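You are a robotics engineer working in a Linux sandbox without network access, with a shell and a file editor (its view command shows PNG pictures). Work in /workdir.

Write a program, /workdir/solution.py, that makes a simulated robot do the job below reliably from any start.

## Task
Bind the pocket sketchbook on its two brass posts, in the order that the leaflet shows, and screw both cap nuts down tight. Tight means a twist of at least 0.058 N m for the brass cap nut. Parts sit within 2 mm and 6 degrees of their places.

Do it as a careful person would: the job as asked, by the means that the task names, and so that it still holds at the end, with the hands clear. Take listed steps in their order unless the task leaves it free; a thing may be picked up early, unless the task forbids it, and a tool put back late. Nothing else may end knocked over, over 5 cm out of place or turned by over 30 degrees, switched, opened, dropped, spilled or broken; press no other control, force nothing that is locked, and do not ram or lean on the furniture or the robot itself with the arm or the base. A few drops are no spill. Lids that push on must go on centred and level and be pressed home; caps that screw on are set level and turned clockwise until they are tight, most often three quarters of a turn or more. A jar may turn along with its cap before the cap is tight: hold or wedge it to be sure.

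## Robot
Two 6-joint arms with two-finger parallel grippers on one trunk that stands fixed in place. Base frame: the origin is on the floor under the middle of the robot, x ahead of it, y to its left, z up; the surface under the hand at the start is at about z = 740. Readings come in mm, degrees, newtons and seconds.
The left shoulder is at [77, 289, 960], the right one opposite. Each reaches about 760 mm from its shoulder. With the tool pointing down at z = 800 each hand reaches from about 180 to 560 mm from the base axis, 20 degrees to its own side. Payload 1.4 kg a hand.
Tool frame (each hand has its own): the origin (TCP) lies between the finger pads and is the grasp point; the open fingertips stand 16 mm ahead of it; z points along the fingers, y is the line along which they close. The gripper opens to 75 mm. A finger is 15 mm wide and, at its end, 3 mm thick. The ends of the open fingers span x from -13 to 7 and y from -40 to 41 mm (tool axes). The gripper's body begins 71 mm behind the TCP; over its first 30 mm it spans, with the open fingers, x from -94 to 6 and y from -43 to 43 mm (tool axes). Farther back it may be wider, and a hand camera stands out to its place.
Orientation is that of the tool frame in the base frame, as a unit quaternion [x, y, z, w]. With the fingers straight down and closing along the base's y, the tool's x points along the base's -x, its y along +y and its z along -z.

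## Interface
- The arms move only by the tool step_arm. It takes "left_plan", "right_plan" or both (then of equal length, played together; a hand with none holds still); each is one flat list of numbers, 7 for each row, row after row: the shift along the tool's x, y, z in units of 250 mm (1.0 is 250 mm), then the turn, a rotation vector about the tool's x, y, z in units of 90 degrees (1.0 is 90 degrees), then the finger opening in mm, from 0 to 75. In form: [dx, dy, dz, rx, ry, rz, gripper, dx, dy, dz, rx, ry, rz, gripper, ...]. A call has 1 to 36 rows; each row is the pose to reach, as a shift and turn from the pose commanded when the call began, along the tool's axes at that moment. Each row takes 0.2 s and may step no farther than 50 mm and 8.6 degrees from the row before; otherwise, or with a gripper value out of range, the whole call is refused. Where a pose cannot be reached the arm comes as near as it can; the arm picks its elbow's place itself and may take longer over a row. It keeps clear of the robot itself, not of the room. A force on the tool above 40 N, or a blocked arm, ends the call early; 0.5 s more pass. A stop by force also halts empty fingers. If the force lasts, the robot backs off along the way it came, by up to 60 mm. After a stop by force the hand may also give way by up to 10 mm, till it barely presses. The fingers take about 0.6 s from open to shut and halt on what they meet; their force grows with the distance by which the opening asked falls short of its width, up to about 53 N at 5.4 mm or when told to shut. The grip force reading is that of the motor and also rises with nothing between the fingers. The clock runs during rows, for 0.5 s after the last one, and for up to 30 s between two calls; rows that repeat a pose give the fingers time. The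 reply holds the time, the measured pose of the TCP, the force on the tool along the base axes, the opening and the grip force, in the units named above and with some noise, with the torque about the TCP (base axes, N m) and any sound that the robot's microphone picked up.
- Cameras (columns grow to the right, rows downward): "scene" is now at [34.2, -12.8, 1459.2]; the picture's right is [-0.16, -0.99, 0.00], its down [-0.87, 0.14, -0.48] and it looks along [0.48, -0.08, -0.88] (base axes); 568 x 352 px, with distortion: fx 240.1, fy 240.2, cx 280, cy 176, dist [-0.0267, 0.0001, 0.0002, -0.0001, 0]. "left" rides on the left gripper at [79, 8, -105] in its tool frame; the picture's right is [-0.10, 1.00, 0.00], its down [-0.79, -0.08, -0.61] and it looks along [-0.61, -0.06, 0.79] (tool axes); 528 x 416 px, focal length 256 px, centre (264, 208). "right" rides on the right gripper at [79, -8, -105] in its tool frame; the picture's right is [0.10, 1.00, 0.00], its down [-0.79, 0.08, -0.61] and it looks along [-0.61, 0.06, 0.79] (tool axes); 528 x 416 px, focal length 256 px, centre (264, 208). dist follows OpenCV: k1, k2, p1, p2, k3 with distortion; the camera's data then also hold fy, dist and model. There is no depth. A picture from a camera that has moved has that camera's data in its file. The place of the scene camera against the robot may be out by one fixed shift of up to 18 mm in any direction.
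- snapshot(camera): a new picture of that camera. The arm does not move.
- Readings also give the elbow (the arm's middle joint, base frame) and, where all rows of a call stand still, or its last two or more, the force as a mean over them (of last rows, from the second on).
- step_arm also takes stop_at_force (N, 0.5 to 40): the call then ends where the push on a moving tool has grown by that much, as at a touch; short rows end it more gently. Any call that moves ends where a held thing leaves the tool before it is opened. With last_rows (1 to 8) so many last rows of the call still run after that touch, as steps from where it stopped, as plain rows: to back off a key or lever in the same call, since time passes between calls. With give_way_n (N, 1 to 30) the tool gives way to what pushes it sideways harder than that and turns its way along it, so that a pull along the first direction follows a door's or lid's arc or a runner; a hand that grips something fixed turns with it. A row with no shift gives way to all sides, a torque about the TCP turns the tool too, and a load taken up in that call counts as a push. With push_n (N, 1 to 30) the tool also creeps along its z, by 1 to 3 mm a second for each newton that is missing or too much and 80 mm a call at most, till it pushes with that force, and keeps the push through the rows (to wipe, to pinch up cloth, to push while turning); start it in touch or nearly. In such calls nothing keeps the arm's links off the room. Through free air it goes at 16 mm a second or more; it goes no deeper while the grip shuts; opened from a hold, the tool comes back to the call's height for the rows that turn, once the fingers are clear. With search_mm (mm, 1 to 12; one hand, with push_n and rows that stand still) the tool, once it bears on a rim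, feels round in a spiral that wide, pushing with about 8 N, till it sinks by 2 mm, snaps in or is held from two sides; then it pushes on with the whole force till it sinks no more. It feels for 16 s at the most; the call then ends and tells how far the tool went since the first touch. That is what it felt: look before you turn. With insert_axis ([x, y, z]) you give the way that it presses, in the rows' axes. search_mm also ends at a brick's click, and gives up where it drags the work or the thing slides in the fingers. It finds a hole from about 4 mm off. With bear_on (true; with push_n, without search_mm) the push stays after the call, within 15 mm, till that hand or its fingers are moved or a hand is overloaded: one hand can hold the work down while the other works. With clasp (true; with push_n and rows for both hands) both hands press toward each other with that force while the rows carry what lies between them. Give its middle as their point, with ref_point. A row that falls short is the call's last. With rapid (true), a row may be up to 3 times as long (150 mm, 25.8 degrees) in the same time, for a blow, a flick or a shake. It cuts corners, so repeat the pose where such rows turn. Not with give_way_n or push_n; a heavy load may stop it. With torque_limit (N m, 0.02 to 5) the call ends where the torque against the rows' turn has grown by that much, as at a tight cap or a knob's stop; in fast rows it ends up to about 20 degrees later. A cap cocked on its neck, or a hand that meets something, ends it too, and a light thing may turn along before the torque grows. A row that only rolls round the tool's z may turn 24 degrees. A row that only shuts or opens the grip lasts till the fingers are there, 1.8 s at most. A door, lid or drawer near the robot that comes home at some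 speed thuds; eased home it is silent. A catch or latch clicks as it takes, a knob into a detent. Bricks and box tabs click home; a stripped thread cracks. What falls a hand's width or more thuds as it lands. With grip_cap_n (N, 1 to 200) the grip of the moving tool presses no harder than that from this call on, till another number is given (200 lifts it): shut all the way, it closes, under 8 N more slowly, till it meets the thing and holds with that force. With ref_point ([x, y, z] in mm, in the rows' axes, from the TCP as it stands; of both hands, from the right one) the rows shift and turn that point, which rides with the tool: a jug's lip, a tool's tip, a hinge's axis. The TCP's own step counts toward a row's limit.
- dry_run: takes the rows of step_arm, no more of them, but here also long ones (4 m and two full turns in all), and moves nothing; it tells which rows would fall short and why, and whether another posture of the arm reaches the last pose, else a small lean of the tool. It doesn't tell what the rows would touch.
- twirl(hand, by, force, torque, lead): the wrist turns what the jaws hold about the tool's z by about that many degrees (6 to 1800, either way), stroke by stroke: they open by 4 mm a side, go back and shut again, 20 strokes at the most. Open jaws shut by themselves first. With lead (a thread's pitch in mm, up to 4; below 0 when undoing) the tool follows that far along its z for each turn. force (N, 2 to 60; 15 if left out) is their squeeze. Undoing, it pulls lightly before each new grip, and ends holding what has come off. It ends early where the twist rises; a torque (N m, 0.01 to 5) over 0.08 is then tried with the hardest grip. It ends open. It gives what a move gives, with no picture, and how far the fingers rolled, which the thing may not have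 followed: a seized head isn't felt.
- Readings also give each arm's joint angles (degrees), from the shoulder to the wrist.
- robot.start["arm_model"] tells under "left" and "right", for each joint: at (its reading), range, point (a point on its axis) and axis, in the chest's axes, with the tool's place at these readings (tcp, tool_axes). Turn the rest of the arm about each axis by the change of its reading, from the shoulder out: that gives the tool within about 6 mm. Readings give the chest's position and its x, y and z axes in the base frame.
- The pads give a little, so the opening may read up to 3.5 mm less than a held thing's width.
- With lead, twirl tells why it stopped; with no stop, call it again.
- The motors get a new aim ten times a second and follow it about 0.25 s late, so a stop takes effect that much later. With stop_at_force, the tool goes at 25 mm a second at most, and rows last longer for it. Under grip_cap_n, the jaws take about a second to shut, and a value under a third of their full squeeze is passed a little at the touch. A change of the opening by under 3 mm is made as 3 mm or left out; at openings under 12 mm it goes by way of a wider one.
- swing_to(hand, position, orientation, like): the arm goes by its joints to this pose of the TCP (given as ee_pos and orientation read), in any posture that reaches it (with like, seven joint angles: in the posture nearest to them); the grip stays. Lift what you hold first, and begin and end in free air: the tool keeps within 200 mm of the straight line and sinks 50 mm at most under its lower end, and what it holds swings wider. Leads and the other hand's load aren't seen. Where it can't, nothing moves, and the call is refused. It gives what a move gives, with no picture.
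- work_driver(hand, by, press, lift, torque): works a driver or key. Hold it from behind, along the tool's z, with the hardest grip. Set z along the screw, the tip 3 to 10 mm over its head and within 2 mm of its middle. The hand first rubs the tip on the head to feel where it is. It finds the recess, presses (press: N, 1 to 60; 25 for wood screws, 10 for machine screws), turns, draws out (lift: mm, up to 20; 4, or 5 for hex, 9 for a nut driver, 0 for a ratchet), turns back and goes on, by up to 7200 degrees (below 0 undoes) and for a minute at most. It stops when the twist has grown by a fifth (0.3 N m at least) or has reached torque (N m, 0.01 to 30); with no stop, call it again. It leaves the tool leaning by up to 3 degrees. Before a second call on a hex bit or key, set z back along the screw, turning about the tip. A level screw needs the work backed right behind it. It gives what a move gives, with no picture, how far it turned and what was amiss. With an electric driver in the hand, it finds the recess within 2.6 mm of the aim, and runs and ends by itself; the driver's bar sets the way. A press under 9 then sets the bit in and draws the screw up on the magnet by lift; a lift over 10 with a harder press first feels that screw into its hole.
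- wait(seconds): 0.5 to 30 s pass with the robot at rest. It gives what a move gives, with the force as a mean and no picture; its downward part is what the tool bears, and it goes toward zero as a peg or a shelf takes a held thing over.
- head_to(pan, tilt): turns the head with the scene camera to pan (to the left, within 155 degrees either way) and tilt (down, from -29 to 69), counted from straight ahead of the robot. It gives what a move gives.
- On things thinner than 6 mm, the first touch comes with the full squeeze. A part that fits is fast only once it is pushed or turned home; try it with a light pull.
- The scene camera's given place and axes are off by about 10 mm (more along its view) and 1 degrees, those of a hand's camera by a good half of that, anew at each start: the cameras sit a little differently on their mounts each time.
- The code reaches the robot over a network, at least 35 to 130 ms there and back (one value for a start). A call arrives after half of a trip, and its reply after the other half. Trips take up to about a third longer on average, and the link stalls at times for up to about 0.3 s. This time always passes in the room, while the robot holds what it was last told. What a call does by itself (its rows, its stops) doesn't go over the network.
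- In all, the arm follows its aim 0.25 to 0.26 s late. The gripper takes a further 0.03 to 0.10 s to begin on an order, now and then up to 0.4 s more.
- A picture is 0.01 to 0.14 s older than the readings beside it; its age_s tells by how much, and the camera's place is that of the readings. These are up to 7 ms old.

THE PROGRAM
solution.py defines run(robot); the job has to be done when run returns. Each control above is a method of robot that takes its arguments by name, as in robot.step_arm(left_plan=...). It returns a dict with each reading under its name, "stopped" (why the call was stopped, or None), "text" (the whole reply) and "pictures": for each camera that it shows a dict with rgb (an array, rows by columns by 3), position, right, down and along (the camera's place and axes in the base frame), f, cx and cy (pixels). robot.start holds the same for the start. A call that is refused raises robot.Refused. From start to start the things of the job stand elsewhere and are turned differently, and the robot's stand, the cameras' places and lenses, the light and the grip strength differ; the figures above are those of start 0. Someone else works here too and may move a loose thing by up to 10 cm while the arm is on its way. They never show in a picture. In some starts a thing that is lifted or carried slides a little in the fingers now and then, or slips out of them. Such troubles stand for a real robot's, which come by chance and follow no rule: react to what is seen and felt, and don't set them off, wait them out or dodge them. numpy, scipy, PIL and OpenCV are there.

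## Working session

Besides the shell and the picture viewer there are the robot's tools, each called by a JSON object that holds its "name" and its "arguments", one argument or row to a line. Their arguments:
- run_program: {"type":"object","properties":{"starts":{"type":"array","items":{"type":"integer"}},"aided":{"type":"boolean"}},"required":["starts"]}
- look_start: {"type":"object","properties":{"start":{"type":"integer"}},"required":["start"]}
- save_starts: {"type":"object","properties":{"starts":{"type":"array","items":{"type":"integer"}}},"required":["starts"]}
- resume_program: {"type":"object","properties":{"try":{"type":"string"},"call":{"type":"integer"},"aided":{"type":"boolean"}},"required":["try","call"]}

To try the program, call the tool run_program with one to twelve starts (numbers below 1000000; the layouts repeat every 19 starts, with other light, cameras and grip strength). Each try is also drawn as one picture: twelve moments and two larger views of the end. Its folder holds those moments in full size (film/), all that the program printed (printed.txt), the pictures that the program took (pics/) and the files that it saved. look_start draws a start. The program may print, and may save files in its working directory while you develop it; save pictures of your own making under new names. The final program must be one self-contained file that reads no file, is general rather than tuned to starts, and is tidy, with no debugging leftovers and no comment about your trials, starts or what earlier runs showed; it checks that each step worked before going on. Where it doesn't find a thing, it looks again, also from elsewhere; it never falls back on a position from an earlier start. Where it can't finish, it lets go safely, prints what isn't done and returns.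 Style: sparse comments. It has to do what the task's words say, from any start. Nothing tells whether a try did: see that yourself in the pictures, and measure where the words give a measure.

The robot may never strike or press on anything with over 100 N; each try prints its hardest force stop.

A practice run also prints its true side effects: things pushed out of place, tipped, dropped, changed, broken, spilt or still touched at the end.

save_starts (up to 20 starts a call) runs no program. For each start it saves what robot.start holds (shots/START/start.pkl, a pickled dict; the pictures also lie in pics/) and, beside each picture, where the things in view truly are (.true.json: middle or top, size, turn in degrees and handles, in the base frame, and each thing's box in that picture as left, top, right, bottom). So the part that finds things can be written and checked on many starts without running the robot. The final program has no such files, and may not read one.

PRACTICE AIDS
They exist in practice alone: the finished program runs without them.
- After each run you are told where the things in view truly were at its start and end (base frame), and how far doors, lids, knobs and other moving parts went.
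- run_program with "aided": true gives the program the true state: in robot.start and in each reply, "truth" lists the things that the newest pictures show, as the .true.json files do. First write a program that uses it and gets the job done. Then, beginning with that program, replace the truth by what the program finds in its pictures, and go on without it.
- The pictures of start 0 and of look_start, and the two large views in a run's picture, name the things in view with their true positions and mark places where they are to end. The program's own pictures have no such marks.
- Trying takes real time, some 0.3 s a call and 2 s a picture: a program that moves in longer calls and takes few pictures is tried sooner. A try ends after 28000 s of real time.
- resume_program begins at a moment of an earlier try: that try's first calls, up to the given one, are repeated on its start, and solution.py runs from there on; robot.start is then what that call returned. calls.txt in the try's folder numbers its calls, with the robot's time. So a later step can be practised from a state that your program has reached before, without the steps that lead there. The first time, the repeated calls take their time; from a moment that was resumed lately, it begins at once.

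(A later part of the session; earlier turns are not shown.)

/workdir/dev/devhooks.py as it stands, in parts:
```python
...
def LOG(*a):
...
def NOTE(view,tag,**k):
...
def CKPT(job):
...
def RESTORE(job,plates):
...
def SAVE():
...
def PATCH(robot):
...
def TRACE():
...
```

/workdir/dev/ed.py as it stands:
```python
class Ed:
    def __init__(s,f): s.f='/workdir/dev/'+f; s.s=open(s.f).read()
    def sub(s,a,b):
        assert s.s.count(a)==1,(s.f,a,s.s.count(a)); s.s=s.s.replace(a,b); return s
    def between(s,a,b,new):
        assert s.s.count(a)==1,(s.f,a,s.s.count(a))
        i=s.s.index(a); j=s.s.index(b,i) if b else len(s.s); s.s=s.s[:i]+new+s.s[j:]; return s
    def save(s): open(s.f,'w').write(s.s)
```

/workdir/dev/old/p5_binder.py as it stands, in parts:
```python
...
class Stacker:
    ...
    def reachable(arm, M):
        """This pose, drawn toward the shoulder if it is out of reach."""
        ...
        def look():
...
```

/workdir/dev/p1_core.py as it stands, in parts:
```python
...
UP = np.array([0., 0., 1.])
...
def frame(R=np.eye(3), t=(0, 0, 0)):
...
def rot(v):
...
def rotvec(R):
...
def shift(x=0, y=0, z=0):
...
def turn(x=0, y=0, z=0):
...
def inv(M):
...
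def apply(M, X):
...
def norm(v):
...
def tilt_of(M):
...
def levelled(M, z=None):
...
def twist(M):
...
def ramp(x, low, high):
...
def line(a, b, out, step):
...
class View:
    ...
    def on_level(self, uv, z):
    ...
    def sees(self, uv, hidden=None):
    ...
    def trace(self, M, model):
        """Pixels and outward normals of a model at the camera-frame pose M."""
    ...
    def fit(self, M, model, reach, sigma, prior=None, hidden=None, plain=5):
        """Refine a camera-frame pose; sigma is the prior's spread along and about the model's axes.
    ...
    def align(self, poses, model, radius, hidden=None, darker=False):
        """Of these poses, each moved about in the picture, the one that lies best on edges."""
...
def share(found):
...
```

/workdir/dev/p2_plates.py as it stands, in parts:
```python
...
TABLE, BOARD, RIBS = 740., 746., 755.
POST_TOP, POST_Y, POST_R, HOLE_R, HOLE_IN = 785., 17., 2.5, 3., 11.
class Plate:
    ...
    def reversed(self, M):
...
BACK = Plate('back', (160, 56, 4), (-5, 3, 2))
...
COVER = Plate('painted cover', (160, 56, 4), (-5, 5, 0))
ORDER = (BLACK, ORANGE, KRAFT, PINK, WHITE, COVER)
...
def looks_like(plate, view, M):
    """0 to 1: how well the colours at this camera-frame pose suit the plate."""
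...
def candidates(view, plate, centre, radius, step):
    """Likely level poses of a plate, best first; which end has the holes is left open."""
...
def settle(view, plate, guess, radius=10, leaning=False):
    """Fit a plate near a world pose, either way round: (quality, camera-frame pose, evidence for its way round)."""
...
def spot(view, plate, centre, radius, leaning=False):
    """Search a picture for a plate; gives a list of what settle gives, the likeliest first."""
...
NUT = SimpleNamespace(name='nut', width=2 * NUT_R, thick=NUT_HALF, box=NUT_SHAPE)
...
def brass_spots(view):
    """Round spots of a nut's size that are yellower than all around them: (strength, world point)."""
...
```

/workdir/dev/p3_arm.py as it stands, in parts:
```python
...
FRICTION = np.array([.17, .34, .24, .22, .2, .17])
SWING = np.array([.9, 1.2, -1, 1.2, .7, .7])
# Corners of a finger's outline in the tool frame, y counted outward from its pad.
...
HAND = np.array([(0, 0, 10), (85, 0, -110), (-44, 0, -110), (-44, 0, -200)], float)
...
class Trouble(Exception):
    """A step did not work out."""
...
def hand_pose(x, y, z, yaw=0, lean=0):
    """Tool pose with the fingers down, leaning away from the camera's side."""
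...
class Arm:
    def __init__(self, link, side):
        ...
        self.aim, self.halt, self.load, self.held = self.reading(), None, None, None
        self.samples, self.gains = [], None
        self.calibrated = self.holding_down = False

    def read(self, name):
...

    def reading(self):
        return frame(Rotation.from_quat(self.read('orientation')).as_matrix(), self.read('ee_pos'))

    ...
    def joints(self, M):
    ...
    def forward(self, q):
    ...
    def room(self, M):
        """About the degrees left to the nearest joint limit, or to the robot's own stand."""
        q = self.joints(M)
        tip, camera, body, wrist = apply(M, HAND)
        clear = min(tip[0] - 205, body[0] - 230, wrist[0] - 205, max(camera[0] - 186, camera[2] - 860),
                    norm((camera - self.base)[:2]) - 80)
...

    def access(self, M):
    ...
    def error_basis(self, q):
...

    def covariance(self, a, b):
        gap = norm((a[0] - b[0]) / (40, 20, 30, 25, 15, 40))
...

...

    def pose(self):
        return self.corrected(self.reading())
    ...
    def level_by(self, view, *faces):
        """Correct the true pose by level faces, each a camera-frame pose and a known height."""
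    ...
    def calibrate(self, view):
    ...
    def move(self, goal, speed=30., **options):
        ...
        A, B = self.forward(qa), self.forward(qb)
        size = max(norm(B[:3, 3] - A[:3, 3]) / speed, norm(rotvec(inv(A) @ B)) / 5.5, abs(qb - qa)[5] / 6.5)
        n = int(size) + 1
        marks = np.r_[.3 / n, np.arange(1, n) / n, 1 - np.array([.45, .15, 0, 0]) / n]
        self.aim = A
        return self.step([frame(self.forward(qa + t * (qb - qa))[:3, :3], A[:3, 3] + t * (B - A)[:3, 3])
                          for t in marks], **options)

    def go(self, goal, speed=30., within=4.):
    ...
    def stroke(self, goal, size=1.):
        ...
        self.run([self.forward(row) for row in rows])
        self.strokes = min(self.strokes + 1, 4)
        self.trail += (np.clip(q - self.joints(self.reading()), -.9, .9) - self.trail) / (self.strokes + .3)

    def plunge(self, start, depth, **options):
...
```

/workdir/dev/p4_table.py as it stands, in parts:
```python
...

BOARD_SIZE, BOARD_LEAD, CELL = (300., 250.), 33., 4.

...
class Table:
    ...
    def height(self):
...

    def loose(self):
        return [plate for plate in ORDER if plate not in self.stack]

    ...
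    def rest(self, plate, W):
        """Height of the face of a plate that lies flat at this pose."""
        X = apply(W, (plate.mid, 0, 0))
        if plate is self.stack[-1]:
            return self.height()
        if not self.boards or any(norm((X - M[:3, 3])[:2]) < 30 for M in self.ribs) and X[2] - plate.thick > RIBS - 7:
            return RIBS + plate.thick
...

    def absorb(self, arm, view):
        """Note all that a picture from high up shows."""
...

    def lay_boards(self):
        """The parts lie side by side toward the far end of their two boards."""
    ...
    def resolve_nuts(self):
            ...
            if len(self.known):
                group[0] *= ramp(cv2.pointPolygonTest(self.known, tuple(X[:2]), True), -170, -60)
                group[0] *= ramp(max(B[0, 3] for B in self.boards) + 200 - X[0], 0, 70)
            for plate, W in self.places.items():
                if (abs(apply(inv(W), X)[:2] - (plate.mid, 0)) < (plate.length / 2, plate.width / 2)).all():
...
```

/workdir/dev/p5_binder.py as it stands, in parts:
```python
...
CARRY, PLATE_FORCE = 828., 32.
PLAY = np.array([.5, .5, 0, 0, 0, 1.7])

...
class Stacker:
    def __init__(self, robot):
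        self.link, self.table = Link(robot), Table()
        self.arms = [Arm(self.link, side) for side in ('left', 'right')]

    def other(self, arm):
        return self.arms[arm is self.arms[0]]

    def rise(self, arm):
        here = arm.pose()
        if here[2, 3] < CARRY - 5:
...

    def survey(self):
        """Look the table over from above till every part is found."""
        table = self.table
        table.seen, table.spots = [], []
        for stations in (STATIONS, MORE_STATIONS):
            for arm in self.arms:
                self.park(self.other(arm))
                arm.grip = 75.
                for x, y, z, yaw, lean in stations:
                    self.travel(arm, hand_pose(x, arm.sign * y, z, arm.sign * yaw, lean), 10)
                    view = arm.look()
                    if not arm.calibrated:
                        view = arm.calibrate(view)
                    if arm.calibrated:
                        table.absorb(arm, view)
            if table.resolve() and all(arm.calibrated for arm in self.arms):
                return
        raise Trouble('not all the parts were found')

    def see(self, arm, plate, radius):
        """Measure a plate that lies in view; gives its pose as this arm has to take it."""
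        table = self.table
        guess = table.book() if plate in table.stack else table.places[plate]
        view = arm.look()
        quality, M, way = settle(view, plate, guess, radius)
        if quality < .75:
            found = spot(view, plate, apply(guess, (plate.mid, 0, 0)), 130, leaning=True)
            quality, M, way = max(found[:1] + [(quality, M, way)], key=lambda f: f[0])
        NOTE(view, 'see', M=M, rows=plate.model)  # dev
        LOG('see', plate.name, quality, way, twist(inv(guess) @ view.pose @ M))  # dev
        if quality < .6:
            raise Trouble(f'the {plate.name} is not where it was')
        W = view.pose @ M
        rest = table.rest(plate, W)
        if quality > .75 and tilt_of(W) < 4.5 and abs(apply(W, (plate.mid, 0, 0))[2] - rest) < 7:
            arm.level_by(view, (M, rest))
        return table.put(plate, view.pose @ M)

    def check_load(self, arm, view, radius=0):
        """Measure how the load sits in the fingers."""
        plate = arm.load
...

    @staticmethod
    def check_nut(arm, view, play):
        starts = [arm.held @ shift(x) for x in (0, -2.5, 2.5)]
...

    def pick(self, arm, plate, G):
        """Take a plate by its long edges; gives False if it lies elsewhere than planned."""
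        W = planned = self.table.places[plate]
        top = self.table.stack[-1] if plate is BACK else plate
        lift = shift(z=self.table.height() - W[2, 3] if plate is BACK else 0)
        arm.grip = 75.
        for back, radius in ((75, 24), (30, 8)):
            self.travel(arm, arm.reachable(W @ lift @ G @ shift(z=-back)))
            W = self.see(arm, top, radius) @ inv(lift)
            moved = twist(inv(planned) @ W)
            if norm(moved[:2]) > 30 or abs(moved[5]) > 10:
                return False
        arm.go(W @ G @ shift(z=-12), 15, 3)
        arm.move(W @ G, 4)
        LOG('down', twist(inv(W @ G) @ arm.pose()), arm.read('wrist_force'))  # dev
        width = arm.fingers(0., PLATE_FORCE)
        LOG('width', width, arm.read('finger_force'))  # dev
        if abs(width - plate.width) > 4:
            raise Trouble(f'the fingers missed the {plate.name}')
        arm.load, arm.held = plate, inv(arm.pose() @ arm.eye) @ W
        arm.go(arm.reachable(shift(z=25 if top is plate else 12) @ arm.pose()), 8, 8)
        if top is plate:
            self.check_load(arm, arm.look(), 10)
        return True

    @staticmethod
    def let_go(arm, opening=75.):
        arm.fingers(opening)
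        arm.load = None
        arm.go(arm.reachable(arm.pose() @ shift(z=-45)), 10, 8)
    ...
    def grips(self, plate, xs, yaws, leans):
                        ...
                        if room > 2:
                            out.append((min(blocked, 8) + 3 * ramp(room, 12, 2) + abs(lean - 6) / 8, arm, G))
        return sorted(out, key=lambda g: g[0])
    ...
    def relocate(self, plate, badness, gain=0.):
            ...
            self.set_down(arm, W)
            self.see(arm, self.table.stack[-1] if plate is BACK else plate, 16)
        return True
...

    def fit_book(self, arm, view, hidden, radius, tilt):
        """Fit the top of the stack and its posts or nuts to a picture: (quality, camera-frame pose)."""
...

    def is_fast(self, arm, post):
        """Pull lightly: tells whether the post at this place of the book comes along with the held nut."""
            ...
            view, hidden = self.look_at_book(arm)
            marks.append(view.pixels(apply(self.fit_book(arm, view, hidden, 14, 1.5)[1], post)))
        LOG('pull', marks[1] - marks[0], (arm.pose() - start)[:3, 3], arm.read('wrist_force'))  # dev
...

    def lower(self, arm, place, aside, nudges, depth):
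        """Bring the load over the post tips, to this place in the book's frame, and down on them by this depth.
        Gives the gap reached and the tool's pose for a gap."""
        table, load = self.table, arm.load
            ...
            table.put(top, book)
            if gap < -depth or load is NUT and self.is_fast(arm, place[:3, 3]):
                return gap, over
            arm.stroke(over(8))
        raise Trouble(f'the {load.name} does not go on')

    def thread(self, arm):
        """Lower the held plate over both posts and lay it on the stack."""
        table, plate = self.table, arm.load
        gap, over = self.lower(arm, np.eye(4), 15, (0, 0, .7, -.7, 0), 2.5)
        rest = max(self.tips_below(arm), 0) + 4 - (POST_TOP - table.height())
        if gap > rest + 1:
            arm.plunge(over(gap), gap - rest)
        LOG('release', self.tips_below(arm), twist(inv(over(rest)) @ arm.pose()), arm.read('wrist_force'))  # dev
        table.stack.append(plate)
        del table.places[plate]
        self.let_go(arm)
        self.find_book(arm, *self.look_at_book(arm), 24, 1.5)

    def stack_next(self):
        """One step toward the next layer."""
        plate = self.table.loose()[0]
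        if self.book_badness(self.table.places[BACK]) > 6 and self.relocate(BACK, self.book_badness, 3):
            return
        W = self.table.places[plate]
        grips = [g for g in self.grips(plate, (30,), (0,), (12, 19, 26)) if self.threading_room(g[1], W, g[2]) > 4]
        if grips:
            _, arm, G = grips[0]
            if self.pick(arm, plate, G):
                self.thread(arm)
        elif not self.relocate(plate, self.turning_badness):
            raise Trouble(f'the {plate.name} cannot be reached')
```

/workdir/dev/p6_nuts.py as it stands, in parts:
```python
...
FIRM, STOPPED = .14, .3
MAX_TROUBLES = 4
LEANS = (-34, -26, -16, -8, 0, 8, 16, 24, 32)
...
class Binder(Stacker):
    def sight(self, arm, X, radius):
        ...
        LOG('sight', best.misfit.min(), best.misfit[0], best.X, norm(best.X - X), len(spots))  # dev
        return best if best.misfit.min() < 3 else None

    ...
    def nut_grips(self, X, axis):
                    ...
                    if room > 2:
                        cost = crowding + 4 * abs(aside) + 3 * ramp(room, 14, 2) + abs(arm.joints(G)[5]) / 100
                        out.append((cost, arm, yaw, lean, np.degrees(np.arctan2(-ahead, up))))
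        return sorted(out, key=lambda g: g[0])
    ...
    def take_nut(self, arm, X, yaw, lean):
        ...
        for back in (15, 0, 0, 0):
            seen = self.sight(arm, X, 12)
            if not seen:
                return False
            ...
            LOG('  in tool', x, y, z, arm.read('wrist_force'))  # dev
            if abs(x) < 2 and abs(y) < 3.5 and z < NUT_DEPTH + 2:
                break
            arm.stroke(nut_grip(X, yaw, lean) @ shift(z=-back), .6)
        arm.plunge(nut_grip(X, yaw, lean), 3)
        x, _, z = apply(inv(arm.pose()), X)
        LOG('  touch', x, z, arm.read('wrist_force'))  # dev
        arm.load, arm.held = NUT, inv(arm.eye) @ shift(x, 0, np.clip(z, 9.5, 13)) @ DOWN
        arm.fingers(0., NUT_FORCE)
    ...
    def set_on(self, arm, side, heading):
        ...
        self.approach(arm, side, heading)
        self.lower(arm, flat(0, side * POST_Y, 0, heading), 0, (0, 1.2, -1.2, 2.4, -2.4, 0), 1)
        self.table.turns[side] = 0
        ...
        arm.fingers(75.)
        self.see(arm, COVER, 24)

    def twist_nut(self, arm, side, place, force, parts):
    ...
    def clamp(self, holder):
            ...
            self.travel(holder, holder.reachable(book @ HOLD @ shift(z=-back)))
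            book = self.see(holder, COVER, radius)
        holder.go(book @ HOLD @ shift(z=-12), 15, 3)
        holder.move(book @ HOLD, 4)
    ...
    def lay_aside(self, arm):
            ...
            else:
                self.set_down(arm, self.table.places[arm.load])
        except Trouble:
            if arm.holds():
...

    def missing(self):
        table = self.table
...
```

View /workdir/tmp/a.png

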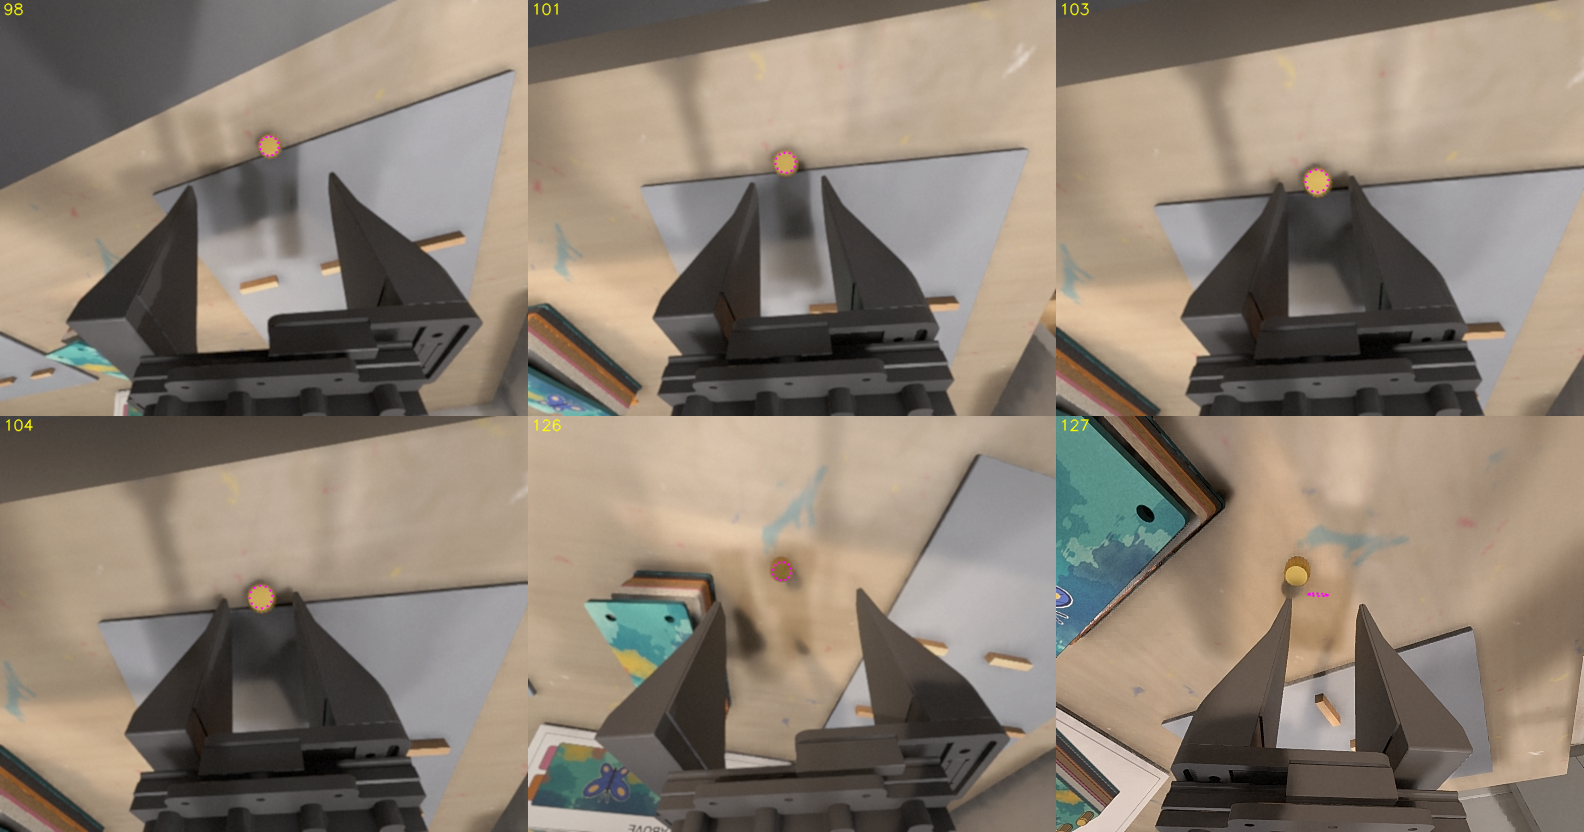

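```bash
cd /workdir/dev && cp p2_plates.py old/p2_c.py && cp p3_arm.py old/p3_c.py && cp p4_table.py old/p4_c.py && cp p5_binder.py old/p5_c.py && cp p6_nuts.py old/p6_c.py && python3 - <<'E'
from ed import Ed
e=Ed('p3_arm.py')
e.sub("""        self.samples, self.gains = [], None
""","""        self.samples, self.gains, self.weights, self.skew = [], None, None, np.zeros(3)
""")
e.sub("""        q = self.joints(M)
        tip, camera, body, wrist = apply(M, HAND)
""","""        M = self.corrected(M, -1)
        q = self.joints(M)
        tip, camera, body, wrist = apply(M, HAND)
""")
e.between("    def covariance(self, a, b):","    def pose(self):",'''    def local_spread(self, q):
        """Covariance of the error at these joint angles with that of each sample, beyond the shared causes."""
        gaps = norm((np.array([s[0] for s in self.samples]) - q) / (40, 20, 30, 25, 15, 40))
        return np.kron(np.exp(-gaps), np.diag([.4, .4, 1.2]) ** 2)

    def learn(self, q, tilt, height, noise):
        """Take in a measured error of the corrected pose at these joint angles."""
        sample = (q, self.error_basis(q), self.error(q) + np.r_[tilt, height], np.array([.25, .25, .8]) * noise)
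        self.samples = [s for s in self.samples if norm(s[0] - q) > 5][-39:] + [sample]
        angles, bases, errors, noises = zip(*self.samples)
        B = np.vstack(bases)
        K = B @ B.T + np.vstack([self.local_spread(a) for a in angles]) + np.diag(np.concatenate(noises) ** 2)
        self.gains = np.linalg.solve(K, np.concatenate(errors))
        self.weights = B.T @ self.gains

    def error(self, q):
        return self.error_basis(q) @ self.weights + self.local_spread(q) @ self.gains if self.samples else np.zeros(3)

    def corrected(self, M, sense=1):
        e = sense * self.error(self.joints(M))
        return frame(rot((e[0], e[1], 0)) @ M[:3, :3], M[:3, 3] + e[2] * UP + sense * self.skew)

''')
e.sub("""        self.aim = A
        return self.step([frame(self.forward(qa + t * (qb - qa))[:3, :3], A[:3, 3] + t * (B - A)[:3, 3])
                          for t in marks], **options)
""","""        rows = [self.forward(qa + t * (qb - qa)) for t in marks]
        rows = [shift(z=max(A[2, 3] + t * (B - A)[2, 3] - M[2, 3], 0)) @ M for t, M in zip(marks, rows)]
        self.aim = A
        return self.step([self.forward(np.minimum(self.joints(M), MOST)) for M in rows], **options)
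""")
e.sub("""        size = max(norm(B[:3, 3] - A[:3, 3]) / speed, norm(rotvec(inv(A) @ B)) / 5.5, abs(qb - qa)[5] / 6.5)
        n = int(size) + 1
""","""        steps = [inv(self.forward(qa + t * (qb - qa))) @ self.forward(qa + (t + .25) * (qb - qa)) for t in (0, .25, .5, .75)]
        n = int(4 * max(max(norm(M[:3, 3]) / speed, norm(rotvec(M)) / 6) for M in steps)) + 1
""")
e.sub("""SWING = np""","""MOST = np.array([180, 180, 180, 100.5, 85, 180])
SWING = np""")
e.sub("""        self.strokes = min(self.strokes + 1, 4)
        self.trail += (np.clip(q - self.joints(self.reading()), -.9, .9) - self.trail) / (self.strokes + .3)
""","""        if not self.presses():
            self.strokes = min(self.strokes + 1, 4)
            self.trail += (np.clip(q - self.joints(self.reading()), -.9, .9) - self.trail) / (self.strokes + .3)
""")
e.sub("""    def reading(self):
""","""    def presses(self):
        return self.read('wrist_force')[2] > 5

    def reading(self):
""")
e.save()
E
cat > t_move.py <<'E'
from fake import *
import time,types,base64
def restore(run,c,start):
    s=pickle.load(open(f'/workdir/shots/{start}/start.pkl','rb'))
    job=Binder(types.SimpleNamespace(start=s))
    devhooks._STATE=base64.b64encode(pickle.load(open(f'/workdir/runs/{run}/ckpt.pkl','rb'))[c]); RESTORE(job,(BACK,NUT)+ORDER); devhooks._STATE=None
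    for a in job.arms:
        if a.samples: q=a.samples[-1][0]; a.weights=np.vstack([s[1] for s in a.samples]).T@a.gains
    return job
if __name__=='__main__':
    job=restore('033_start12',229,12); rng=np.random.default_rng(0)
    for a in job.arms:
        P=[]
        t=time.time();n=0
        while len(P)<60:
            M=hand_pose(rng.uniform(200,620),rng.uniform(-480,480),rng.choice([828,828,900,940]),rng.uniform(-180,180),rng.uniform(-30,30)); n+=1
            if a.room(M)>0: P.append(M)
        print('room ms',(time.time()-t)/n*1e3)
        worst=[]
        for A,B in zip(P,P[1:]):
            a.reading=lambda: a.corrected(A,-1); out=[]; a.step=lambda rows,**k: out.extend(rows)
            a.move(B); R=[a.aim]+out
            d=np.array([twist(inv(x)@y) for x,y in zip(R,R[1:])])
            low=min(apply(M,HAND)[0,0] for M in R), min(apply(M,HAND)[2,0] for M in R), min(apply(M,HAND)[3,0] for M in R)
            worst.append((norm(d[:,:3]).max(),norm(d[:,3:]).max(),min(M[2,3] for M in R)-min(R[0][2,3],R[-1][2,3]),len(R),*low,max(a.joints(M)[3] for M in R)))
        W=np.array(worst); print(W.max(0),W.min(0),W.mean(0))
E
python3 t_move.py
```

```text
room ms 0.7078720812211957
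[ 29.98   5.99   0.    41.   513.75 525.99 523.23  97.91] [  3.09   0.7    0.     9.   223.95 237.36 205.84  52.21] [ 19.97   4.95   0.    20.17 302.8  322.27 317.74  79.64]
room ms 0.6508419656345987
[ 30.37   6.     0.    47.   440.7  460.3  479.35 100.47] [  4.94   0.42   0.    10.   210.38 235.32 243.95  50.14] [ 19.42   5.15   0.    22.34 291.87 316.87 321.48  81.92]
```

```bash
cd /workdir/dev && python3 - <<'E'
from ed import Ed
e=Ed('p4_table.py')
e.sub('''    def loose(self):
''','''    def end_edges(self, M):
        """The lower edges of the layers at the end of the book that faces a camera."""
        rows, eye, z = [np.zeros((0, 9))], inv(M)[0, 3], 0
        for plate in self.stack[::-1]:
            z -= plate.thick
            rows += [line((x, -24, z), (x, 24, z), (out, 0, 0), 6)
                     for x, out in ((-HOLE_IN, -1), (plate.end, 1)) if out * (eye - x) > 30]
        return np.vstack(rows)

    def loose(self):
''')
e.between('    def absorb(self, arm, view):','    def lay_boards','''    def lies_flat(self, plate, W):
        return tilt_of(W) < 4.5 and abs(apply(W, (plate.mid, 0, 0))[2] - self.rest(plate, W)) < 7

    def over_posts(self, W):
        miss = twist(inv(self.book()) @ W)
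        return norm(miss[:2]) < 8 and abs(miss[5]) < 12

    def absorb(self, arm, view):
        """Note all that a picture from high up shows."""
        centre = view.on_level((view.centre[0], view.centre[1] - 70), RIBS)[:2]
        searches = [(plate, (*centre, RIBS + plate.thick - 6 * bool(self.boards)), 270) for plate in self.loose()]
        searches.append((self.stack[-1], (*centre, self.height()), 270))
        if self.boards and self.loose():
            searches.append((self.loose()[0], apply(self.book(), (BACK.mid, 0, 15)), 90))
        found = [(quality * (.3 + .7 * looks_like(plate, view, M)), plate, M, way, quality)
                 for plate, *where in searches for quality, M, way in spot(view, plate, *where, leaning=bool(self.boards))]
        sure = [(plate, M) for score, plate, M, _, quality in found if quality > .88 and score > .6 and norm(M[:3, 3]) < 480]
        if sure and not self.boards:
            arm.level_by(view, *[(M, self.rest(plate, view.pose @ M)) for plate, M in sure])
            self.match_arms(arm, view, [M for plate, M in sure if plate is BACK])
        for score, plate, M, way, _ in found:
            NOTE(view, 'seen', M=M, rows=plate.model)  # dev
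            near = 1 / (1 + (norm(apply(M, (plate.mid, 0, 0))) / 450) ** 4)
            self.seen.append(SimpleNamespace(plate=plate, pose=view.pose @ M, weight=score * near, way=way, arm=arm,
                                             middle=apply(view.pose @ M, (plate.mid, 0, 0))))
        self.spots += [(score / (1 + (norm(X - view.pose[:3, 3]) / 520) ** 4), X, id(view)) for score, X in brass_spots(view)]

    def match_arms(self, arm, view, backs):
        """Shift this arm's readings so that it sees the back where the other arm saw it."""
        theirs = [s for s in self.seen if s.plate is BACK and s.arm is not arm and s.weight > .4]
        if theirs and backs and not arm.skew.any() and not theirs[0].arm.skew.any():
            gap = (max(theirs, key=lambda s: s.weight).middle - apply(view.pose @ backs[0], (BACK.mid, 0, 0))) * (1, 1, 0)
            LOG('skew', arm.side, gap)  # dev
            if norm(gap) < 60:
                arm.skew, view.pose = gap, shift(*gap) @ view.pose

    def resolve(self):
        """Share the sightings out among the plates; gives those that were not found."""
        plates, groups = self.stack[-1:] + self.loose(), []
        for s in sorted(self.seen, key=lambda s: -s.weight):
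            group = min(groups, key=lambda g: norm((g[0].middle - s.middle)[:2]), default=None)
            if group and norm((group[0].middle - s.middle)[:2]) < 45:
                group.append(s)
            elif abs(s.middle[2] - RIBS) < 45 and abs(s.middle[1]) < 560 and s.middle[0] < 680:
                groups.append([s])
        votes = np.array([[sum(s.weight for s in group if s.plate is plate) for plate in plates]
                          for group in groups]).reshape(-1, len(plates))
        merit = votes / (votes.max(1, keepdims=True) + .3)
        for i, group in enumerate(groups):
            merit[i] *= [self.likelihood(plate, group[0].middle, groups) for plate in plates]
        missing = set(plates)
        for i, j in zip(*linear_sum_assignment(-merit)):
            if merit[i, j] > .25:
                plate = plates[j]
                LOG('  found', plate.name, groups[i][0].middle.round(), merit[i, j])  # dev
                members = [s for s in groups[i] if s.plate is plate]
                W = members[0].pose
                if sum(s.weight * s.way * (s.pose[:3, 0] @ W[:3, 0]) for s in members) < 0:
                    W = plate.reversed(W)
                self.put(plate, W)
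                missing.remove(plate)
        if not missing and not self.boards:
            self.lay_boards()
        self.resolve_nuts()
        return missing

    def likelihood(self, plate, X, groups):
        """At first the loose plates lie side by side; later a plate is near the boards, most likely where it was."""
        if self.boards:
            known = self.middle(BACK if plate in self.stack else plate)
            return ramp(self.inside(X), -150, -30) * (1 + .5 * (norm((X - known)[:2]) < 30))
        beside = any((abs(abs(g[0].middle - X)[:2] - (0, 85)) < (55, 25)).all() for g in groups)
        return 1 if plate is BACK or beside else .4

    def inside(self, X):
        return cv2.pointPolygonTest(self.known, tuple(X[:2]), True)

    def put(self, plate, W):
        """Note a plate's pose; a layer of the book stays the way round that it was."""
        if plate in self.stack[1:] and W[:3, 0] @ self.places[BACK][:3, 0] < 0:
            W = plate.reversed(W)
        if plate in self.stack:
            self.places[BACK] = levelled(W, TABLE + BACK.thick)
        elif self.boards and not self.lies_flat(plate, W):
            self.places[plate] = W
        else:
            self.places[plate] = levelled(W, self.rest(plate, W))
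        return W

''')
e.sub("""                group[0] *= ramp(cv2.pointPolygonTest(self.known, tuple(X[:2]), True), -170, -60)
                group[0] *= ramp(max(B[0, 3] for B in self.boards) + 200 - X[0], 0, 70)
""","""                group[0] *= ramp(self.inside(X), -170, -60) * ramp(max(B[0, 3] for B in self.boards) + 200 - X[0], 0, 70)
            if any((abs(abs(apply(inv(M), X)[:2]) - (RIB_X, 0)) < (16, 32)).all() for M in self.ribs):
                group[0] *= .3
""")
e.sub("BOARD_SIZE, BOARD_LEAD, CELL = (300., 250.), 33., 4.","BOARD_SIZE, BOARD_LEAD, RIB_X, CELL = (300., 250.), 33., 48., 4.")
e.save()

e=Ed('p5_binder.py')
e.between("    def survey(self):","    def check_load",'''    def survey(self):
        """Look the table over from above till every part is found, or at least the one needed next."""
        table = self.table
        table.seen, table.spots = [], []
        for stations in (STATIONS, MORE_STATIONS):
            for arm in self.arms:
                self.park(self.other(arm))
                arm.grip = 75.
                for x, y, z, yaw, lean in stations[::arm.sign]:
                    self.travel(arm, hand_pose(x, arm.sign * y, z, arm.sign * yaw, lean), 10)
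                    view = arm.look()
                    if not arm.calibrated:
                        view = arm.calibrate(view)
                    if arm.calibrated:
                        table.absorb(arm, view)
            missing = table.resolve()
            if not missing and all(arm.calibrated for arm in self.arms):
                return
        if not table.boards or missing & set(table.loose()[:1]) or not all(arm.calibrated for arm in self.arms):
            raise Trouble('not all the parts were found')

    def see(self, arm, plate, radius):
        """Measure a plate that lies in view, or the book's top for the back; gives its pose as this arm has to take it."""
        table, view = self.table, arm.look()
        if plate is BACK and len(table.stack) > 1:
            return self.find_book(arm, view, view.hidden, radius, 1.5) @ shift(z=TABLE + BACK.thick - table.height())
        guess = table.places[plate]
        quality, M, way = settle(view, plate, guess, radius)
        if quality < .9:
            found = [settle(view, plate, guess, radius, leaning=True)]
            found += spot(view, plate, apply(guess, (plate.mid, 0, 0)), 130, leaning=True)[:1] if quality < .75 else []
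            quality, M, way = max([(quality, M, way)] + found, key=lambda f: f[0])
        NOTE(view, 'see', M=M, rows=plate.model)  # dev
        LOG('see', plate.name, quality, way, twist(inv(guess) @ view.pose @ M))  # dev
        if quality < .6:
            raise Trouble(f'the {plate.name} is not where it was')
        if quality > .75 and table.lies_flat(plate, view.pose @ M):
            arm.level_by(view, (M, table.rest(plate, view.pose @ M)))
        return table.put(plate, view.pose @ M)

''')
e.between("    def pick(self, arm, plate, G):","    @staticmethod\n    def let_go",'''    def pick(self, arm, plate, G):
        """Take a plate, or the book by its back, by the long edges; gives False if it lies elsewhere than planned."""
        table = self.table
        W = planned = table.places[plate]
        single = plate is not BACK or len(table.stack) == 1
        over = shift(z=0 if single else table.height() - W[2, 3])
        arm.grip = 75.
        for back, radius in ((75, 24), (30, 8)):
            self.travel(arm, arm.reachable(W @ over @ G @ shift(z=-back)))
            W = self.see(arm, plate, radius)
            moved = twist(inv(planned) @ W)
            if norm(moved[:2]) > 30 or abs(moved[5]) > 10 or arm.access(W @ G) < -2:
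                return False
        if plate is not BACK and table.over_posts(W) and self.seat(arm, plate, W):
            return False
        arm.go(W @ G @ shift(z=-12), 15, 3)
        arm.move(W @ G, 4)
        LOG('down', twist(inv(W @ G) @ arm.pose()), arm.read('wrist_force'))  # dev
        width = arm.fingers(0., PLATE_FORCE)
        LOG('width', width, arm.read('finger_force'))  # dev
        if abs(width - plate.width) > 4:
            raise Trouble(f'the fingers missed the {plate.name}')
        arm.load, arm.held = plate, inv(arm.pose() @ arm.eye) @ W
        arm.go(arm.reachable(shift(z=25 if single else 12) @ arm.pose()), 8, 8)
        if single:
            self.check_load(arm, arm.look(), 10)
        return True

''')
e.sub("self.see(arm, self.table.stack[-1] if plate is BACK else plate, 16)","self.see(arm, plate, 16)")
e.sub("""                            out.append((min(blocked, 8) + 3 * ramp(room, 12, 2) + abs(lean - 6) / 8, arm, G))""",
"""                            out.append((min(blocked, 8) + 3 * ramp(room, 12, 2) + abs(lean - 6) / 8 + self.whim(), arm, G))""")
e.sub("""        self.arms = [Arm(self.link, side) for side in ('left', 'right')]
""","""        self.arms = [Arm(self.link, side) for side in ('left', 'right')]
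        self.idle_steps, self.chance = 0, np.random.default_rng(0)

    def whim(self):
        \"\"\"A random cost that grows while nothing is gained, so that a failed plan is not simply repeated.\"\"\"
        return self.chance.random() * np.clip(self.idle_steps - 2, 0, 5)
""")
e.between("    def fit_book(self","    def is_fast",'''    def fit_book(self, arm, view, hidden, guess, radius, tilt):
        """Fit the top of the stack and its posts or nuts near a world pose: (quality, camera-frame pose)."""
        table = self.table
        top = table.stack[-1]
        outline = top.outline[top.outline[:, 0] < (100 if self.other(arm).holding_down else 200)]
        guess = inv(view.pose) @ guess
        nearest = np.clip(inv(guess)[0, 3], -HOLE_IN, outline[:, 0].max())
        marks = np.vstack([outline[abs(outline[:, 0] - nearest) < 80][::2], table.heads(guess), table.end_edges(guess)])
        weight = .3 if table.turns else .4 * ramp(POST_TOP - table.height(), 0, 20)
        tries = []
        for yaw in (0, -4, 4, -8, 8):
            poses = [guess @ shift(nearest, 0, z) @ turn(z=yaw) @ shift(-nearest) for z in (-6, -3, 0, 3, 6)]
            M = view.align(poses, marks, radius, hidden)
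            rows = outline[view.sees(view.trace(M, outline)[0], self.hide_nuts(view, M, 0 * hidden))]
            M, found = view.fit(M, lambda N: np.vstack([rows, table.heads(N)]), 4, (4, 4, 4, tilt, tilt, 3),
                                hidden=hidden, plain=3)
            edges, tips = np.split(found, [len(rows)])
            tries.append(((1 - weight) * share(edges) + weight * share(tips if np.isfinite(tips).any() else edges), M))
            tries[-1] += (np.vstack([rows, table.heads(M)]), found, share(edges), share(tips))  # dev
            if tries[-1][0] > (.88 if radius > 10 else .8):
                break
        _t = max(tries, key=lambda t: t[0]); NOTE(view, 'book', M=_t[1], rows=_t[2], found=_t[3])  # dev
        LOG('book', _t[0], _t[4], _t[5], len(tries), twist(inv(guess) @ _t[1])); tries = [t[:2] for t in tries]  # dev
        return max(tries, key=lambda t: t[0])

    def find_book(self, arm, view, hidden, radius, tilt=.25):
        """Measure the book; gives the pose of its top as this arm has to take it."""
        table, top = self.table, self.table.stack[-1]
        fits = [self.fit_book(arm, view, hidden, table.book(), radius, tilt)]
        if fits[0][0] < .72:
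            fits.append(self.fit_book(arm, view, hidden, table.book(), 60, tilt))
        if max(f[0] for f in fits) < .72:
            view.hidden = hidden
            for _, W in candidates(view, top, apply(table.book(), (top.mid, 0, 0)), 130, 2.5)[:2]:
                W = W if W[:3, 0] @ table.book()[:3, 0] > 0 else top.reversed(W)
                fits.append(self.fit_book(arm, view, hidden, W, 14, tilt))
        quality, M = max(fits, key=lambda f: f[0])
        if quality < .65:
            raise Trouble('the book is not where it was')
        if quality > .75:
            arm.level_by(view, (M, table.height()))
        return table.put(top, view.pose @ M)

''')
e.sub("self.fit_book(arm, view, hidden, 14, 1.5)[1]","self.fit_book(arm, view, hidden, self.table.book(), 14, 1.5)[1]")
e.sub("def lower(self, arm, place, aside, nudges, depth):","def lower(self, arm, place, aside, nudges):")
e.sub('''to this place in the book's frame, and down on them by this depth.
        Gives the gap reached and the tool's pose for a gap."""''','''to this place in the book's frame, and down on them.
        Gives the tool's pose as a function of the load's height over the tips."""''')
e.sub("""            if gap < -depth or load is NUT and self.is_fast(arm, place[:3, 3]):
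                return gap, over
""","""            if self.is_fast(arm, place[:3, 3]) if load is NUT else gap < -2.5:
                return over
""")
e.between("    def thread(self, arm):","    def stack_next",'''    def thread(self, arm):
        """Lower the held plate over both posts, swaying it past the ledge under their threads, and let it go."""
        table, plate = self.table, arm.load
        over = self.lower(arm, np.eye(4), 15, (0, 0, .7, -.7, 0))
        rest = max(self.tips_below(arm), 0) + 3 - (POST_TOP - table.height())
        deep = max(rest, -THREAD - 5)
        for _ in range(4 * (deep < -THREAD - 2)):
            arm.follow([over(gap, x) for gap, x in zip(np.linspace(-5, deep, len(SWAY)), SWAY)], 0.)
            LOG('sway', plate.name, deep, (arm.pose() - over(deep))[:3, 3], arm.read('wrist_force'))  # dev
            if (arm.pose() - over(deep))[2, 3] < 2:
                arm.move(over(rest), 3)
                break
        LOG('release', self.tips_below(arm), rest, (arm.pose() - over(rest))[:3, 3], arm.read('wrist_force'))  # dev
        table.places[plate] = table.book() @ shift(z=plate.thick)
        self.let_go(arm)
        W = self.see(arm, plate, 16)
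        if table.over_posts(W):
            self.seat(arm, plate, W)

    def seat(self, arm, plate, W):
        """Add a plate that lies over the posts to the stack, rubbing it down if it hangs; tells whether it is down."""
        table, lookout = self.table, arm.pose()
        for rubs in range(4):
            rise = W[2, 3] - table.height() - plate.thick
            LOG('seat', plate.name, rubs, rise, twist(W @ inv(levelled(W)))[3:])  # dev
            if rise < 2 + (table.height() < POST_TOP - THREAD - 6) * 2 and (rubs or plate is not COVER):
                table.stack.append(plate)
                del table.places[plate]
                table.put(plate, W)
                return True
            if rubs == 3 or W[2, 3] - plate.thick > POST_TOP - 3:
                return False
            lean = np.degrees(np.arcsin(lookout[:3, 2] @ levelled(W)[:3, 0]))
            touch = levelled(W) @ hand_pose(14 - 16 * np.sin(np.radians(lean)), 0, tip_drop(lean), 0, lean)
            arm.fingers(0.)
            arm.go(shift(z=6) @ touch, 12, 3)
            arm.follow([shift(z=z) @ touch @ shift(1.5 * x) for z, x in zip(np.linspace(2, -5, len(SWAY)), SWAY)], 0.)
            LOG('rub', (arm.pose() - touch)[:3, 3], arm.read('wrist_force'))  # dev
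            arm.go(shift(z=15) @ touch, 8, 8)
            arm.grip = 75.
            arm.go(lookout, 12)
            W = self.see(arm, plate, 16)

''')
e.sub("PLAY = np","THREAD, SWAY = 8., 2 * np.sin(np.arange(19) * np.pi / 3)\nPLAY = np")
e.save()

e=Ed('p6_nuts.py')
e.sub("return best if best.misfit.min() < 3 else None","return best if best.misfit.min() < 3 and best.misfit[0] < 5 else None")
e.sub("""            seen = self.sight(arm, X, 12)
""","""            seen = self.sight(arm, X, 30 if back else 12)
""")
e.sub("""            if abs(x) < 2 and abs(y) < 3.5 and z < NUT_DEPTH + 2:
                break
            arm.stroke(nut_grip(X, yaw, lean) @ shift(z=-back), .6)
        arm.plunge(nut_grip(X, yaw, lean), 3)
""","""            if abs(x) < 2.5 and abs(y) < 3.5 and z < NUT_DEPTH + (9 if arm.presses() else 2):
                break
            arm.stroke(nut_grip(X, yaw, lean) @ shift(z=-back), .6)
        if not arm.presses():
            arm.plunge(nut_grip(X, yaw, lean), 3)
""")
e.sub("np.clip(z, 9.5, 13)","np.clip(z, 9.5, 15)")
e.sub("+ abs(arm.joints(G)[5]) / 100\n","+ abs(arm.joints(G)[5]) / 100 + self.whim()\n")
e.sub("(0, 1.2, -1.2, 2.4, -2.4, 0), 1)","(0, 1.2, -1.2, 2.4, -2.4, 0))")
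e.sub("        self.see(arm, COVER, 24)\n","        self.see(arm, BACK, 24)\n")
e.sub("""            book = self.see(holder, COVER, radius)
""","""            book = self.find_book(holder, *self.look_at_book(holder), radius, 1.5)
""")
e.sub("""                self.set_down(arm, self.table.places[arm.load])
""","""                G, here = inv(arm.eye @ arm.held), arm.pose() @ arm.eye @ arm.held
                places = sorted(self.free_places(arm.load), key=lambda W: norm(twist(inv(here) @ W)))
                self.set_down(arm, next((W for W in places if arm.access(W @ G) > 5), self.table.places[arm.load]))
""")
e.between("    def missing(self):","",'''    def progress(self):
        return len(self.table.stack) + len(self.table.turns) + len(self.table.tight)

    def missing(self):
        table = self.table
        return [f'the {plate.name} is not on the posts' for plate in table.loose()] + (
            [f'{2 - len(table.tight)} of the 2 nuts not tight'] if len(table.tight) < 2 else [])

    def work(self):
        """Go on step by step, with a new look at everything after each trouble, till done or stuck."""
        lost, best = True, 0
        if RESTORE(self, (BACK, NUT) + ORDER): lost = False  # dev
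        while self.missing() and self.idle_steps < PATIENCE:
            try:
                if lost:
                    self.clear_hands()
                    self.survey()
                    lost = False
                CKPT(self)  # dev
                if QUICK == 'stack' and not self.table.loose() or self.link.now['time'] > (1300 if QUICK else 4000): break  # dev
                self.next_step()
            except (Trouble, self.link.robot.Refused) as trouble:
                print(f'Taking a new look, as {trouble}.')
                LOG('TROUBLE', trouble); TRACE()  # dev
                lost = True
            except Exception: SAVE(); raise  # dev
            self.idle_steps = 0 if self.progress() > best else self.idle_steps + 1
            best = max(best, self.progress())


def run(robot):
    PATCH(robot)  # dev
    binder = Binder(robot)
    binder.work()
    SAVE()  # dev
    try:
        binder.clear_hands()
    except (Trouble, robot.Refused) as trouble:
        print(f'The hands could not be cleared: {trouble}.')
    print('Not done: ' + '; '.join(binder.missing()) + '.' if binder.missing() else 'The sketchbook is bound.')
''')
e.sub("MAX_TROUBLES = 4","PATIENCE = 12")
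e.save()
E
sed -i "s/^if 'quick' in sys.argv: .*/if 'quick' in sys.argv: s=s.replace('_b.QUICK=False','_b.QUICK=True')\nif 'stack' in sys.argv: s=s.replace('_b.QUICK=False','_b.QUICK=\"stack\"')/" build.py; cat t_table.py
```

```text
from fake import *
import json,time,builtins
import p4_table,p3_arm
def truth(n): return json.load(open(f'/workdir/shots/{n%19}/pics/000_scene.true.json'))['things']
def survey(run,n,idx=(1,2,3,4,6,7,8,9)):
    R=load(run); A=dict(zip(('left','right'),arms(n%19))); T=Table(); keep=[]
    for i in idx:
        v=mkview(R[i]); a=A[R[i]['side']]; a.eye=v.eye; v.pose=a.corrected(v.tool)@a.eye; T.absorb(a,v); keep.append(v)
    ok=T.resolve(); return T,A,ok
if __name__=='__main__':
  for n in map(int,sys.argv[2:]):
    t0=time.time(); T,A,ok=survey(f'{sys.argv[1]}_start{n}',n); tr={t['name']:t for t in truth(n)}
    print('==',n,ok,round(time.time()-t0),[t['centre'][:2] for t in truth(n) if 'nut' in t['name']])
    for p,W in T.places.items():
        t=tr.get('sketchbook back' if p is BACK else p.name)
        if t: print('   ',p.name[:5],(apply(W,(p.mid+5.5*bool(p.tab),0,0))-t['centre'])[:2].round(),round(wrap(yaw_of(W)-t['yaw'])),end='')
    print()
    pickle.dump((T.places and {p.name:W for p,W in T.places.items()},T.nuts,T.boards,T.ribs,T.known),open(f'/workdir/tmp/tab{n}.pkl','wb'))
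```

```bash
cd /workdir/dev && python3 - <<'E'
from ed import Ed
e=Ed('p4_table.py')
e.sub('''        return tilt_of(W) < 4.5 and abs(apply(W, (plate.mid, 0, 0))[2] - self.rest(plate, W)) < 7
''','''        X = apply(W, (plate.mid, 0, 0))
        on_book = plate is not BACK and norm((X - self.middle(BACK))[:2]) < 50
        return tilt_of(W) < 4.5 and abs(X[2] - self.rest(plate, W)) < 7 and not on_book
''')
e.save()
e=Ed('p5_binder.py')
e.between("    def seat(self, arm, plate, W):","    def stack_next",'''    def seat(self, arm, plate, W):
        """Add a plate that lies over the posts to the stack, rubbing it down if it hangs; tells whether it is down."""
        table = self.table
        ledge = POST_TOP - THREAD - table.height()
        for rubs in range(4):
            rise = W[2, 3] - plate.thick - table.height()
            LOG('seat', plate.name, rubs, rise, twist(W @ inv(levelled(W)))[3:])  # dev
            if rise < np.clip(ledge / 2, 2, 4) and (rubs or ledge > 8):
                table.stack.append(plate)
                del table.places[plate]
                table.put(plate, W)
                return True
            if rubs == 3 or rise > ledge + 5:
                return False
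            self.rub(arm, levelled(W))
            W = self.see(arm, plate, 16)

    def rub(self, arm, W):
        """Rub a plate to and fro between its holes with the shut fingers."""
        lookout = arm.pose()
        lean = max((4, 12, 19, 26), key=lambda a: min(arm.room(W @ hand_pose(10, 0, 16, 0, a)), 15) - a / 10)
        touch = hand_pose(10, 0, tip_drop(lean), 0, lean)
        arm.fingers(0.)
        self.travel(arm, W @ shift(z=6) @ touch, 3)
        arm.follow([W @ shift(1.5 * x, 0, z) @ touch for x, z in zip(SWAY, np.linspace(2, -5, len(SWAY)))], 0.)
        LOG('rub', lean, (arm.pose() - W @ touch)[:3, 3], arm.read('wrist_force'))  # dev
        self.travel(arm, lookout)
        arm.fingers(75.)

''')
e.save()
E
sed -i 's/idx=(1,2,3,4,6,7,8,9)/idx=(1,2,3,4,9,8,7,6)/; s/print(.==.,n,ok,/print("==",n,[p.name for p in ok],/' t_table.py; (timeout 550 python3 t_table.py 033 0 1 3 4 5 6 > ../tmp/o1.txt 2>&1 &  timeout 550 python3 t_table.py 033 7 8 9 10 12 13 > ../tmp/o2.txt 2>&1; wait); cat ../tmp/o1.txt ../tmp/o2.txt | grep -vE "level|found" | cut -c1-260
```

```text
 skew right [ 4.86 -8.45 -0.  ]
 nuts 1.37@295,158 1.34@372,-220 0.07@322,465 0.05@300,201 0.05@404,470 0.04@223,343
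== 0 [] 17 [[300.0, 167.0], [372.0, -216.0]]
    pink  [ 5. -9.] -1    white [ 5. -9.] -1    black [ 5. -9.] -1    back [ 0. -5.] -1    orang [ 0. -2.] 0    paint [-3. -5.] 0    kraft [ 1. -1.] 0
 skew right [ -3.79 -13.6   -0.  ]
 nuts 1.20@399,-247 0.55@290,157 0.08@305,202 0.08@409,394 0.05@237,335 0.05@224,334
== 1 [] 17 [[296.0, 160.0], [403.0, -242.0]]
    white [ -5. -14.] 1    pink  [ -2. -14.] 1    black [ -1. -14.] 1    back [-5. -8.] 1    kraft [-0. -4.] -1    orang [-4. -4.] -1    paint [-6. -8.] 1
 skew right [ 2.88 -3.75  0.  ]
 nuts 0.42@225,160 0.31@251,-251 0.18@397,89 0.11@342,480 0.11@297,466 0.07@167,-148
== 3 [] 17 [[225.0, 163.0], [245.0, -250.0]]
    back [2. 2.] 1    pink  [ 4. -4.] 0    white [ 3. -4.] 0    paint [ 2. -1.] 1    black [ 10. -11.] 0    orang [ 0. -1.] 1    kraft [-0. -0.] 1
 skew right [ 2.48  6.39 -0.  ]
 nuts 1.36@315,153 0.59@321,-370 0.17@369,309 0.07@192,85 0.04@201,-85 0.01@288,528
== 4 [] 16 [[311.0, 159.0], [318.0, -376.0]]
    black [2. 7.] 1    pink  [3. 7.] 1    orang [ 1. -1.] 1    white [0. 6.] 1    back [0. 3.] 2    paint [ 4. -1.] 1    kraft [-1. -2.] 1
 skew right [ -2.49 -12.06   0.  ]
 nuts 0.60@271,-238 0.50@292,365 0.05@362,480 0.04@404,518 0.03@298,487 0.03@280,531
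== 5 [] 15 [[292.0, 366.0], [271.0, -242.0]]
    pink  [ -2. -13.] 1    black [ -4. -12.] 2    white [ -4. -13.] 1    orang [ 0. -2.] 0    back [-3. -7.] 0    paint [ 1. -2.] 0    kraft [ 1. -2.] 0
 skew right [ -0.73 -16.32   0.  ]
 nuts 1.37@408,-160 1.00@401,343 0.25@435,262 0.20@282,106 0.14@302,-85 0.12@251,367
== 6 [] 16 [[397.0, 342.0], [414.0, -149.0]]
    pink  [ -0. -14.] 0    black [ -3. -13.] 0    back [ -4. -14.] 0    paint [ -3. -13.] 0    white [ -2. -15.] 0    kraft [2. 1.] 0    orang [1. 1.] 0
 skew right [-10.13  -2.24   0.  ]
 nuts 1.00@303,206 0.42@300,-305 0.10@515,275 0.06@383,193 0.06@472,73 0.05@401,496
== 7 [] 17 [[310.0, 209.0], [296.0, -283.0]]
    pink  [-12.  -0.] 2    black [-10.   1.] 2    white [-16.  -2.] 2    paint [-4. -4.] -4    orang [ 1. -4.] -4    kraft [ 7. -4.] -4    back [-0. -8.] -4
 skew right [  0.12 -37.56  -0.  ]
 nuts 1.25@417,248 0.26@535,-508 0.16@435,307 0.09@364,506 0.08@258,369 0.07@581,265
== 8 [] 17 [[408.0, 250.0], [534.0, -474.0]]
    black [ -0. -36.] 1    pink  [  1. -37.] 1    orang [5. 1.] 1    back [ -2. -21.] 1    white [ -3. -38.] 1    paint [ -8. -21.] 1    kraft [3. 1.] 1
 skew right [0.08 0.5  0.  ]
 nuts 0.42@304,-385 0.41@274,203 0.04@285,547 0.03@356,529 0.02@431,-17 0.01@369,388
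== 9 [] 16 [[281.0, 200.0], [305.0, -387.0]]
    black [0. 1.] 1    white [0. 3.] 1    pink  [-1.  1.] 1    paint [ 1. -0.] 1    back [-1.  6.] 1    kraft [-3. -0.] 1    orang [-1. -0.] 1
 skew right [ 4.41  8.89 -0.  ]
 nuts 0.70@224,258 0.64@262,-345 0.12@331,323 0.06@355,477 0.05@205,-382 0.02@265,526
== 10 [] 16 [[225.0, 266.0], [256.0, -357.0]]
    black [ 4. 12.] 3    pink  [ 3. 11.] 3    back [4. 3.] 4    white [-3. 10.] 3    orang [-1. -2.] 1    kraft [-3. -2.] 1    paint [ 3. -2.] 1
 skew right [ 3.09 12.81  0.  ]
 nuts 0.93@394,211 0.56@511,-172 0.22@372,169 0.15@507,289 0.12@395,447 0.09@318,109
== 12 [] 15 [[396.0, 213.0], [522.0, -176.0]]
    white [-9. 14.] 0    pink  [ 0. 16.] 0    orang [-2. -5.] -2    back [ 3. -3.] -1    paint [-3. -6.] -2    kraft [ 1. -5.] -2    black [-11.  17.] -1
 skew right [  1.64 -26.34  -0.  ]
 nuts 1.02@401,157 0.12@302,-109 0.12@459,317 0.10@283,-373 0.10@237,354 0.10@569,-431
== 13 [] 16 [[406.0, 164.0], [571.0, -438.0]]
    back [-2. -1.] 1    black [  3. -24.] 1    pink  [  4. -25.] 1    white [ -1. -26.] 1    orang [-9. -6.] -1    kraft [-13.  -7.] -1    paint [-7. -6.] -1
```

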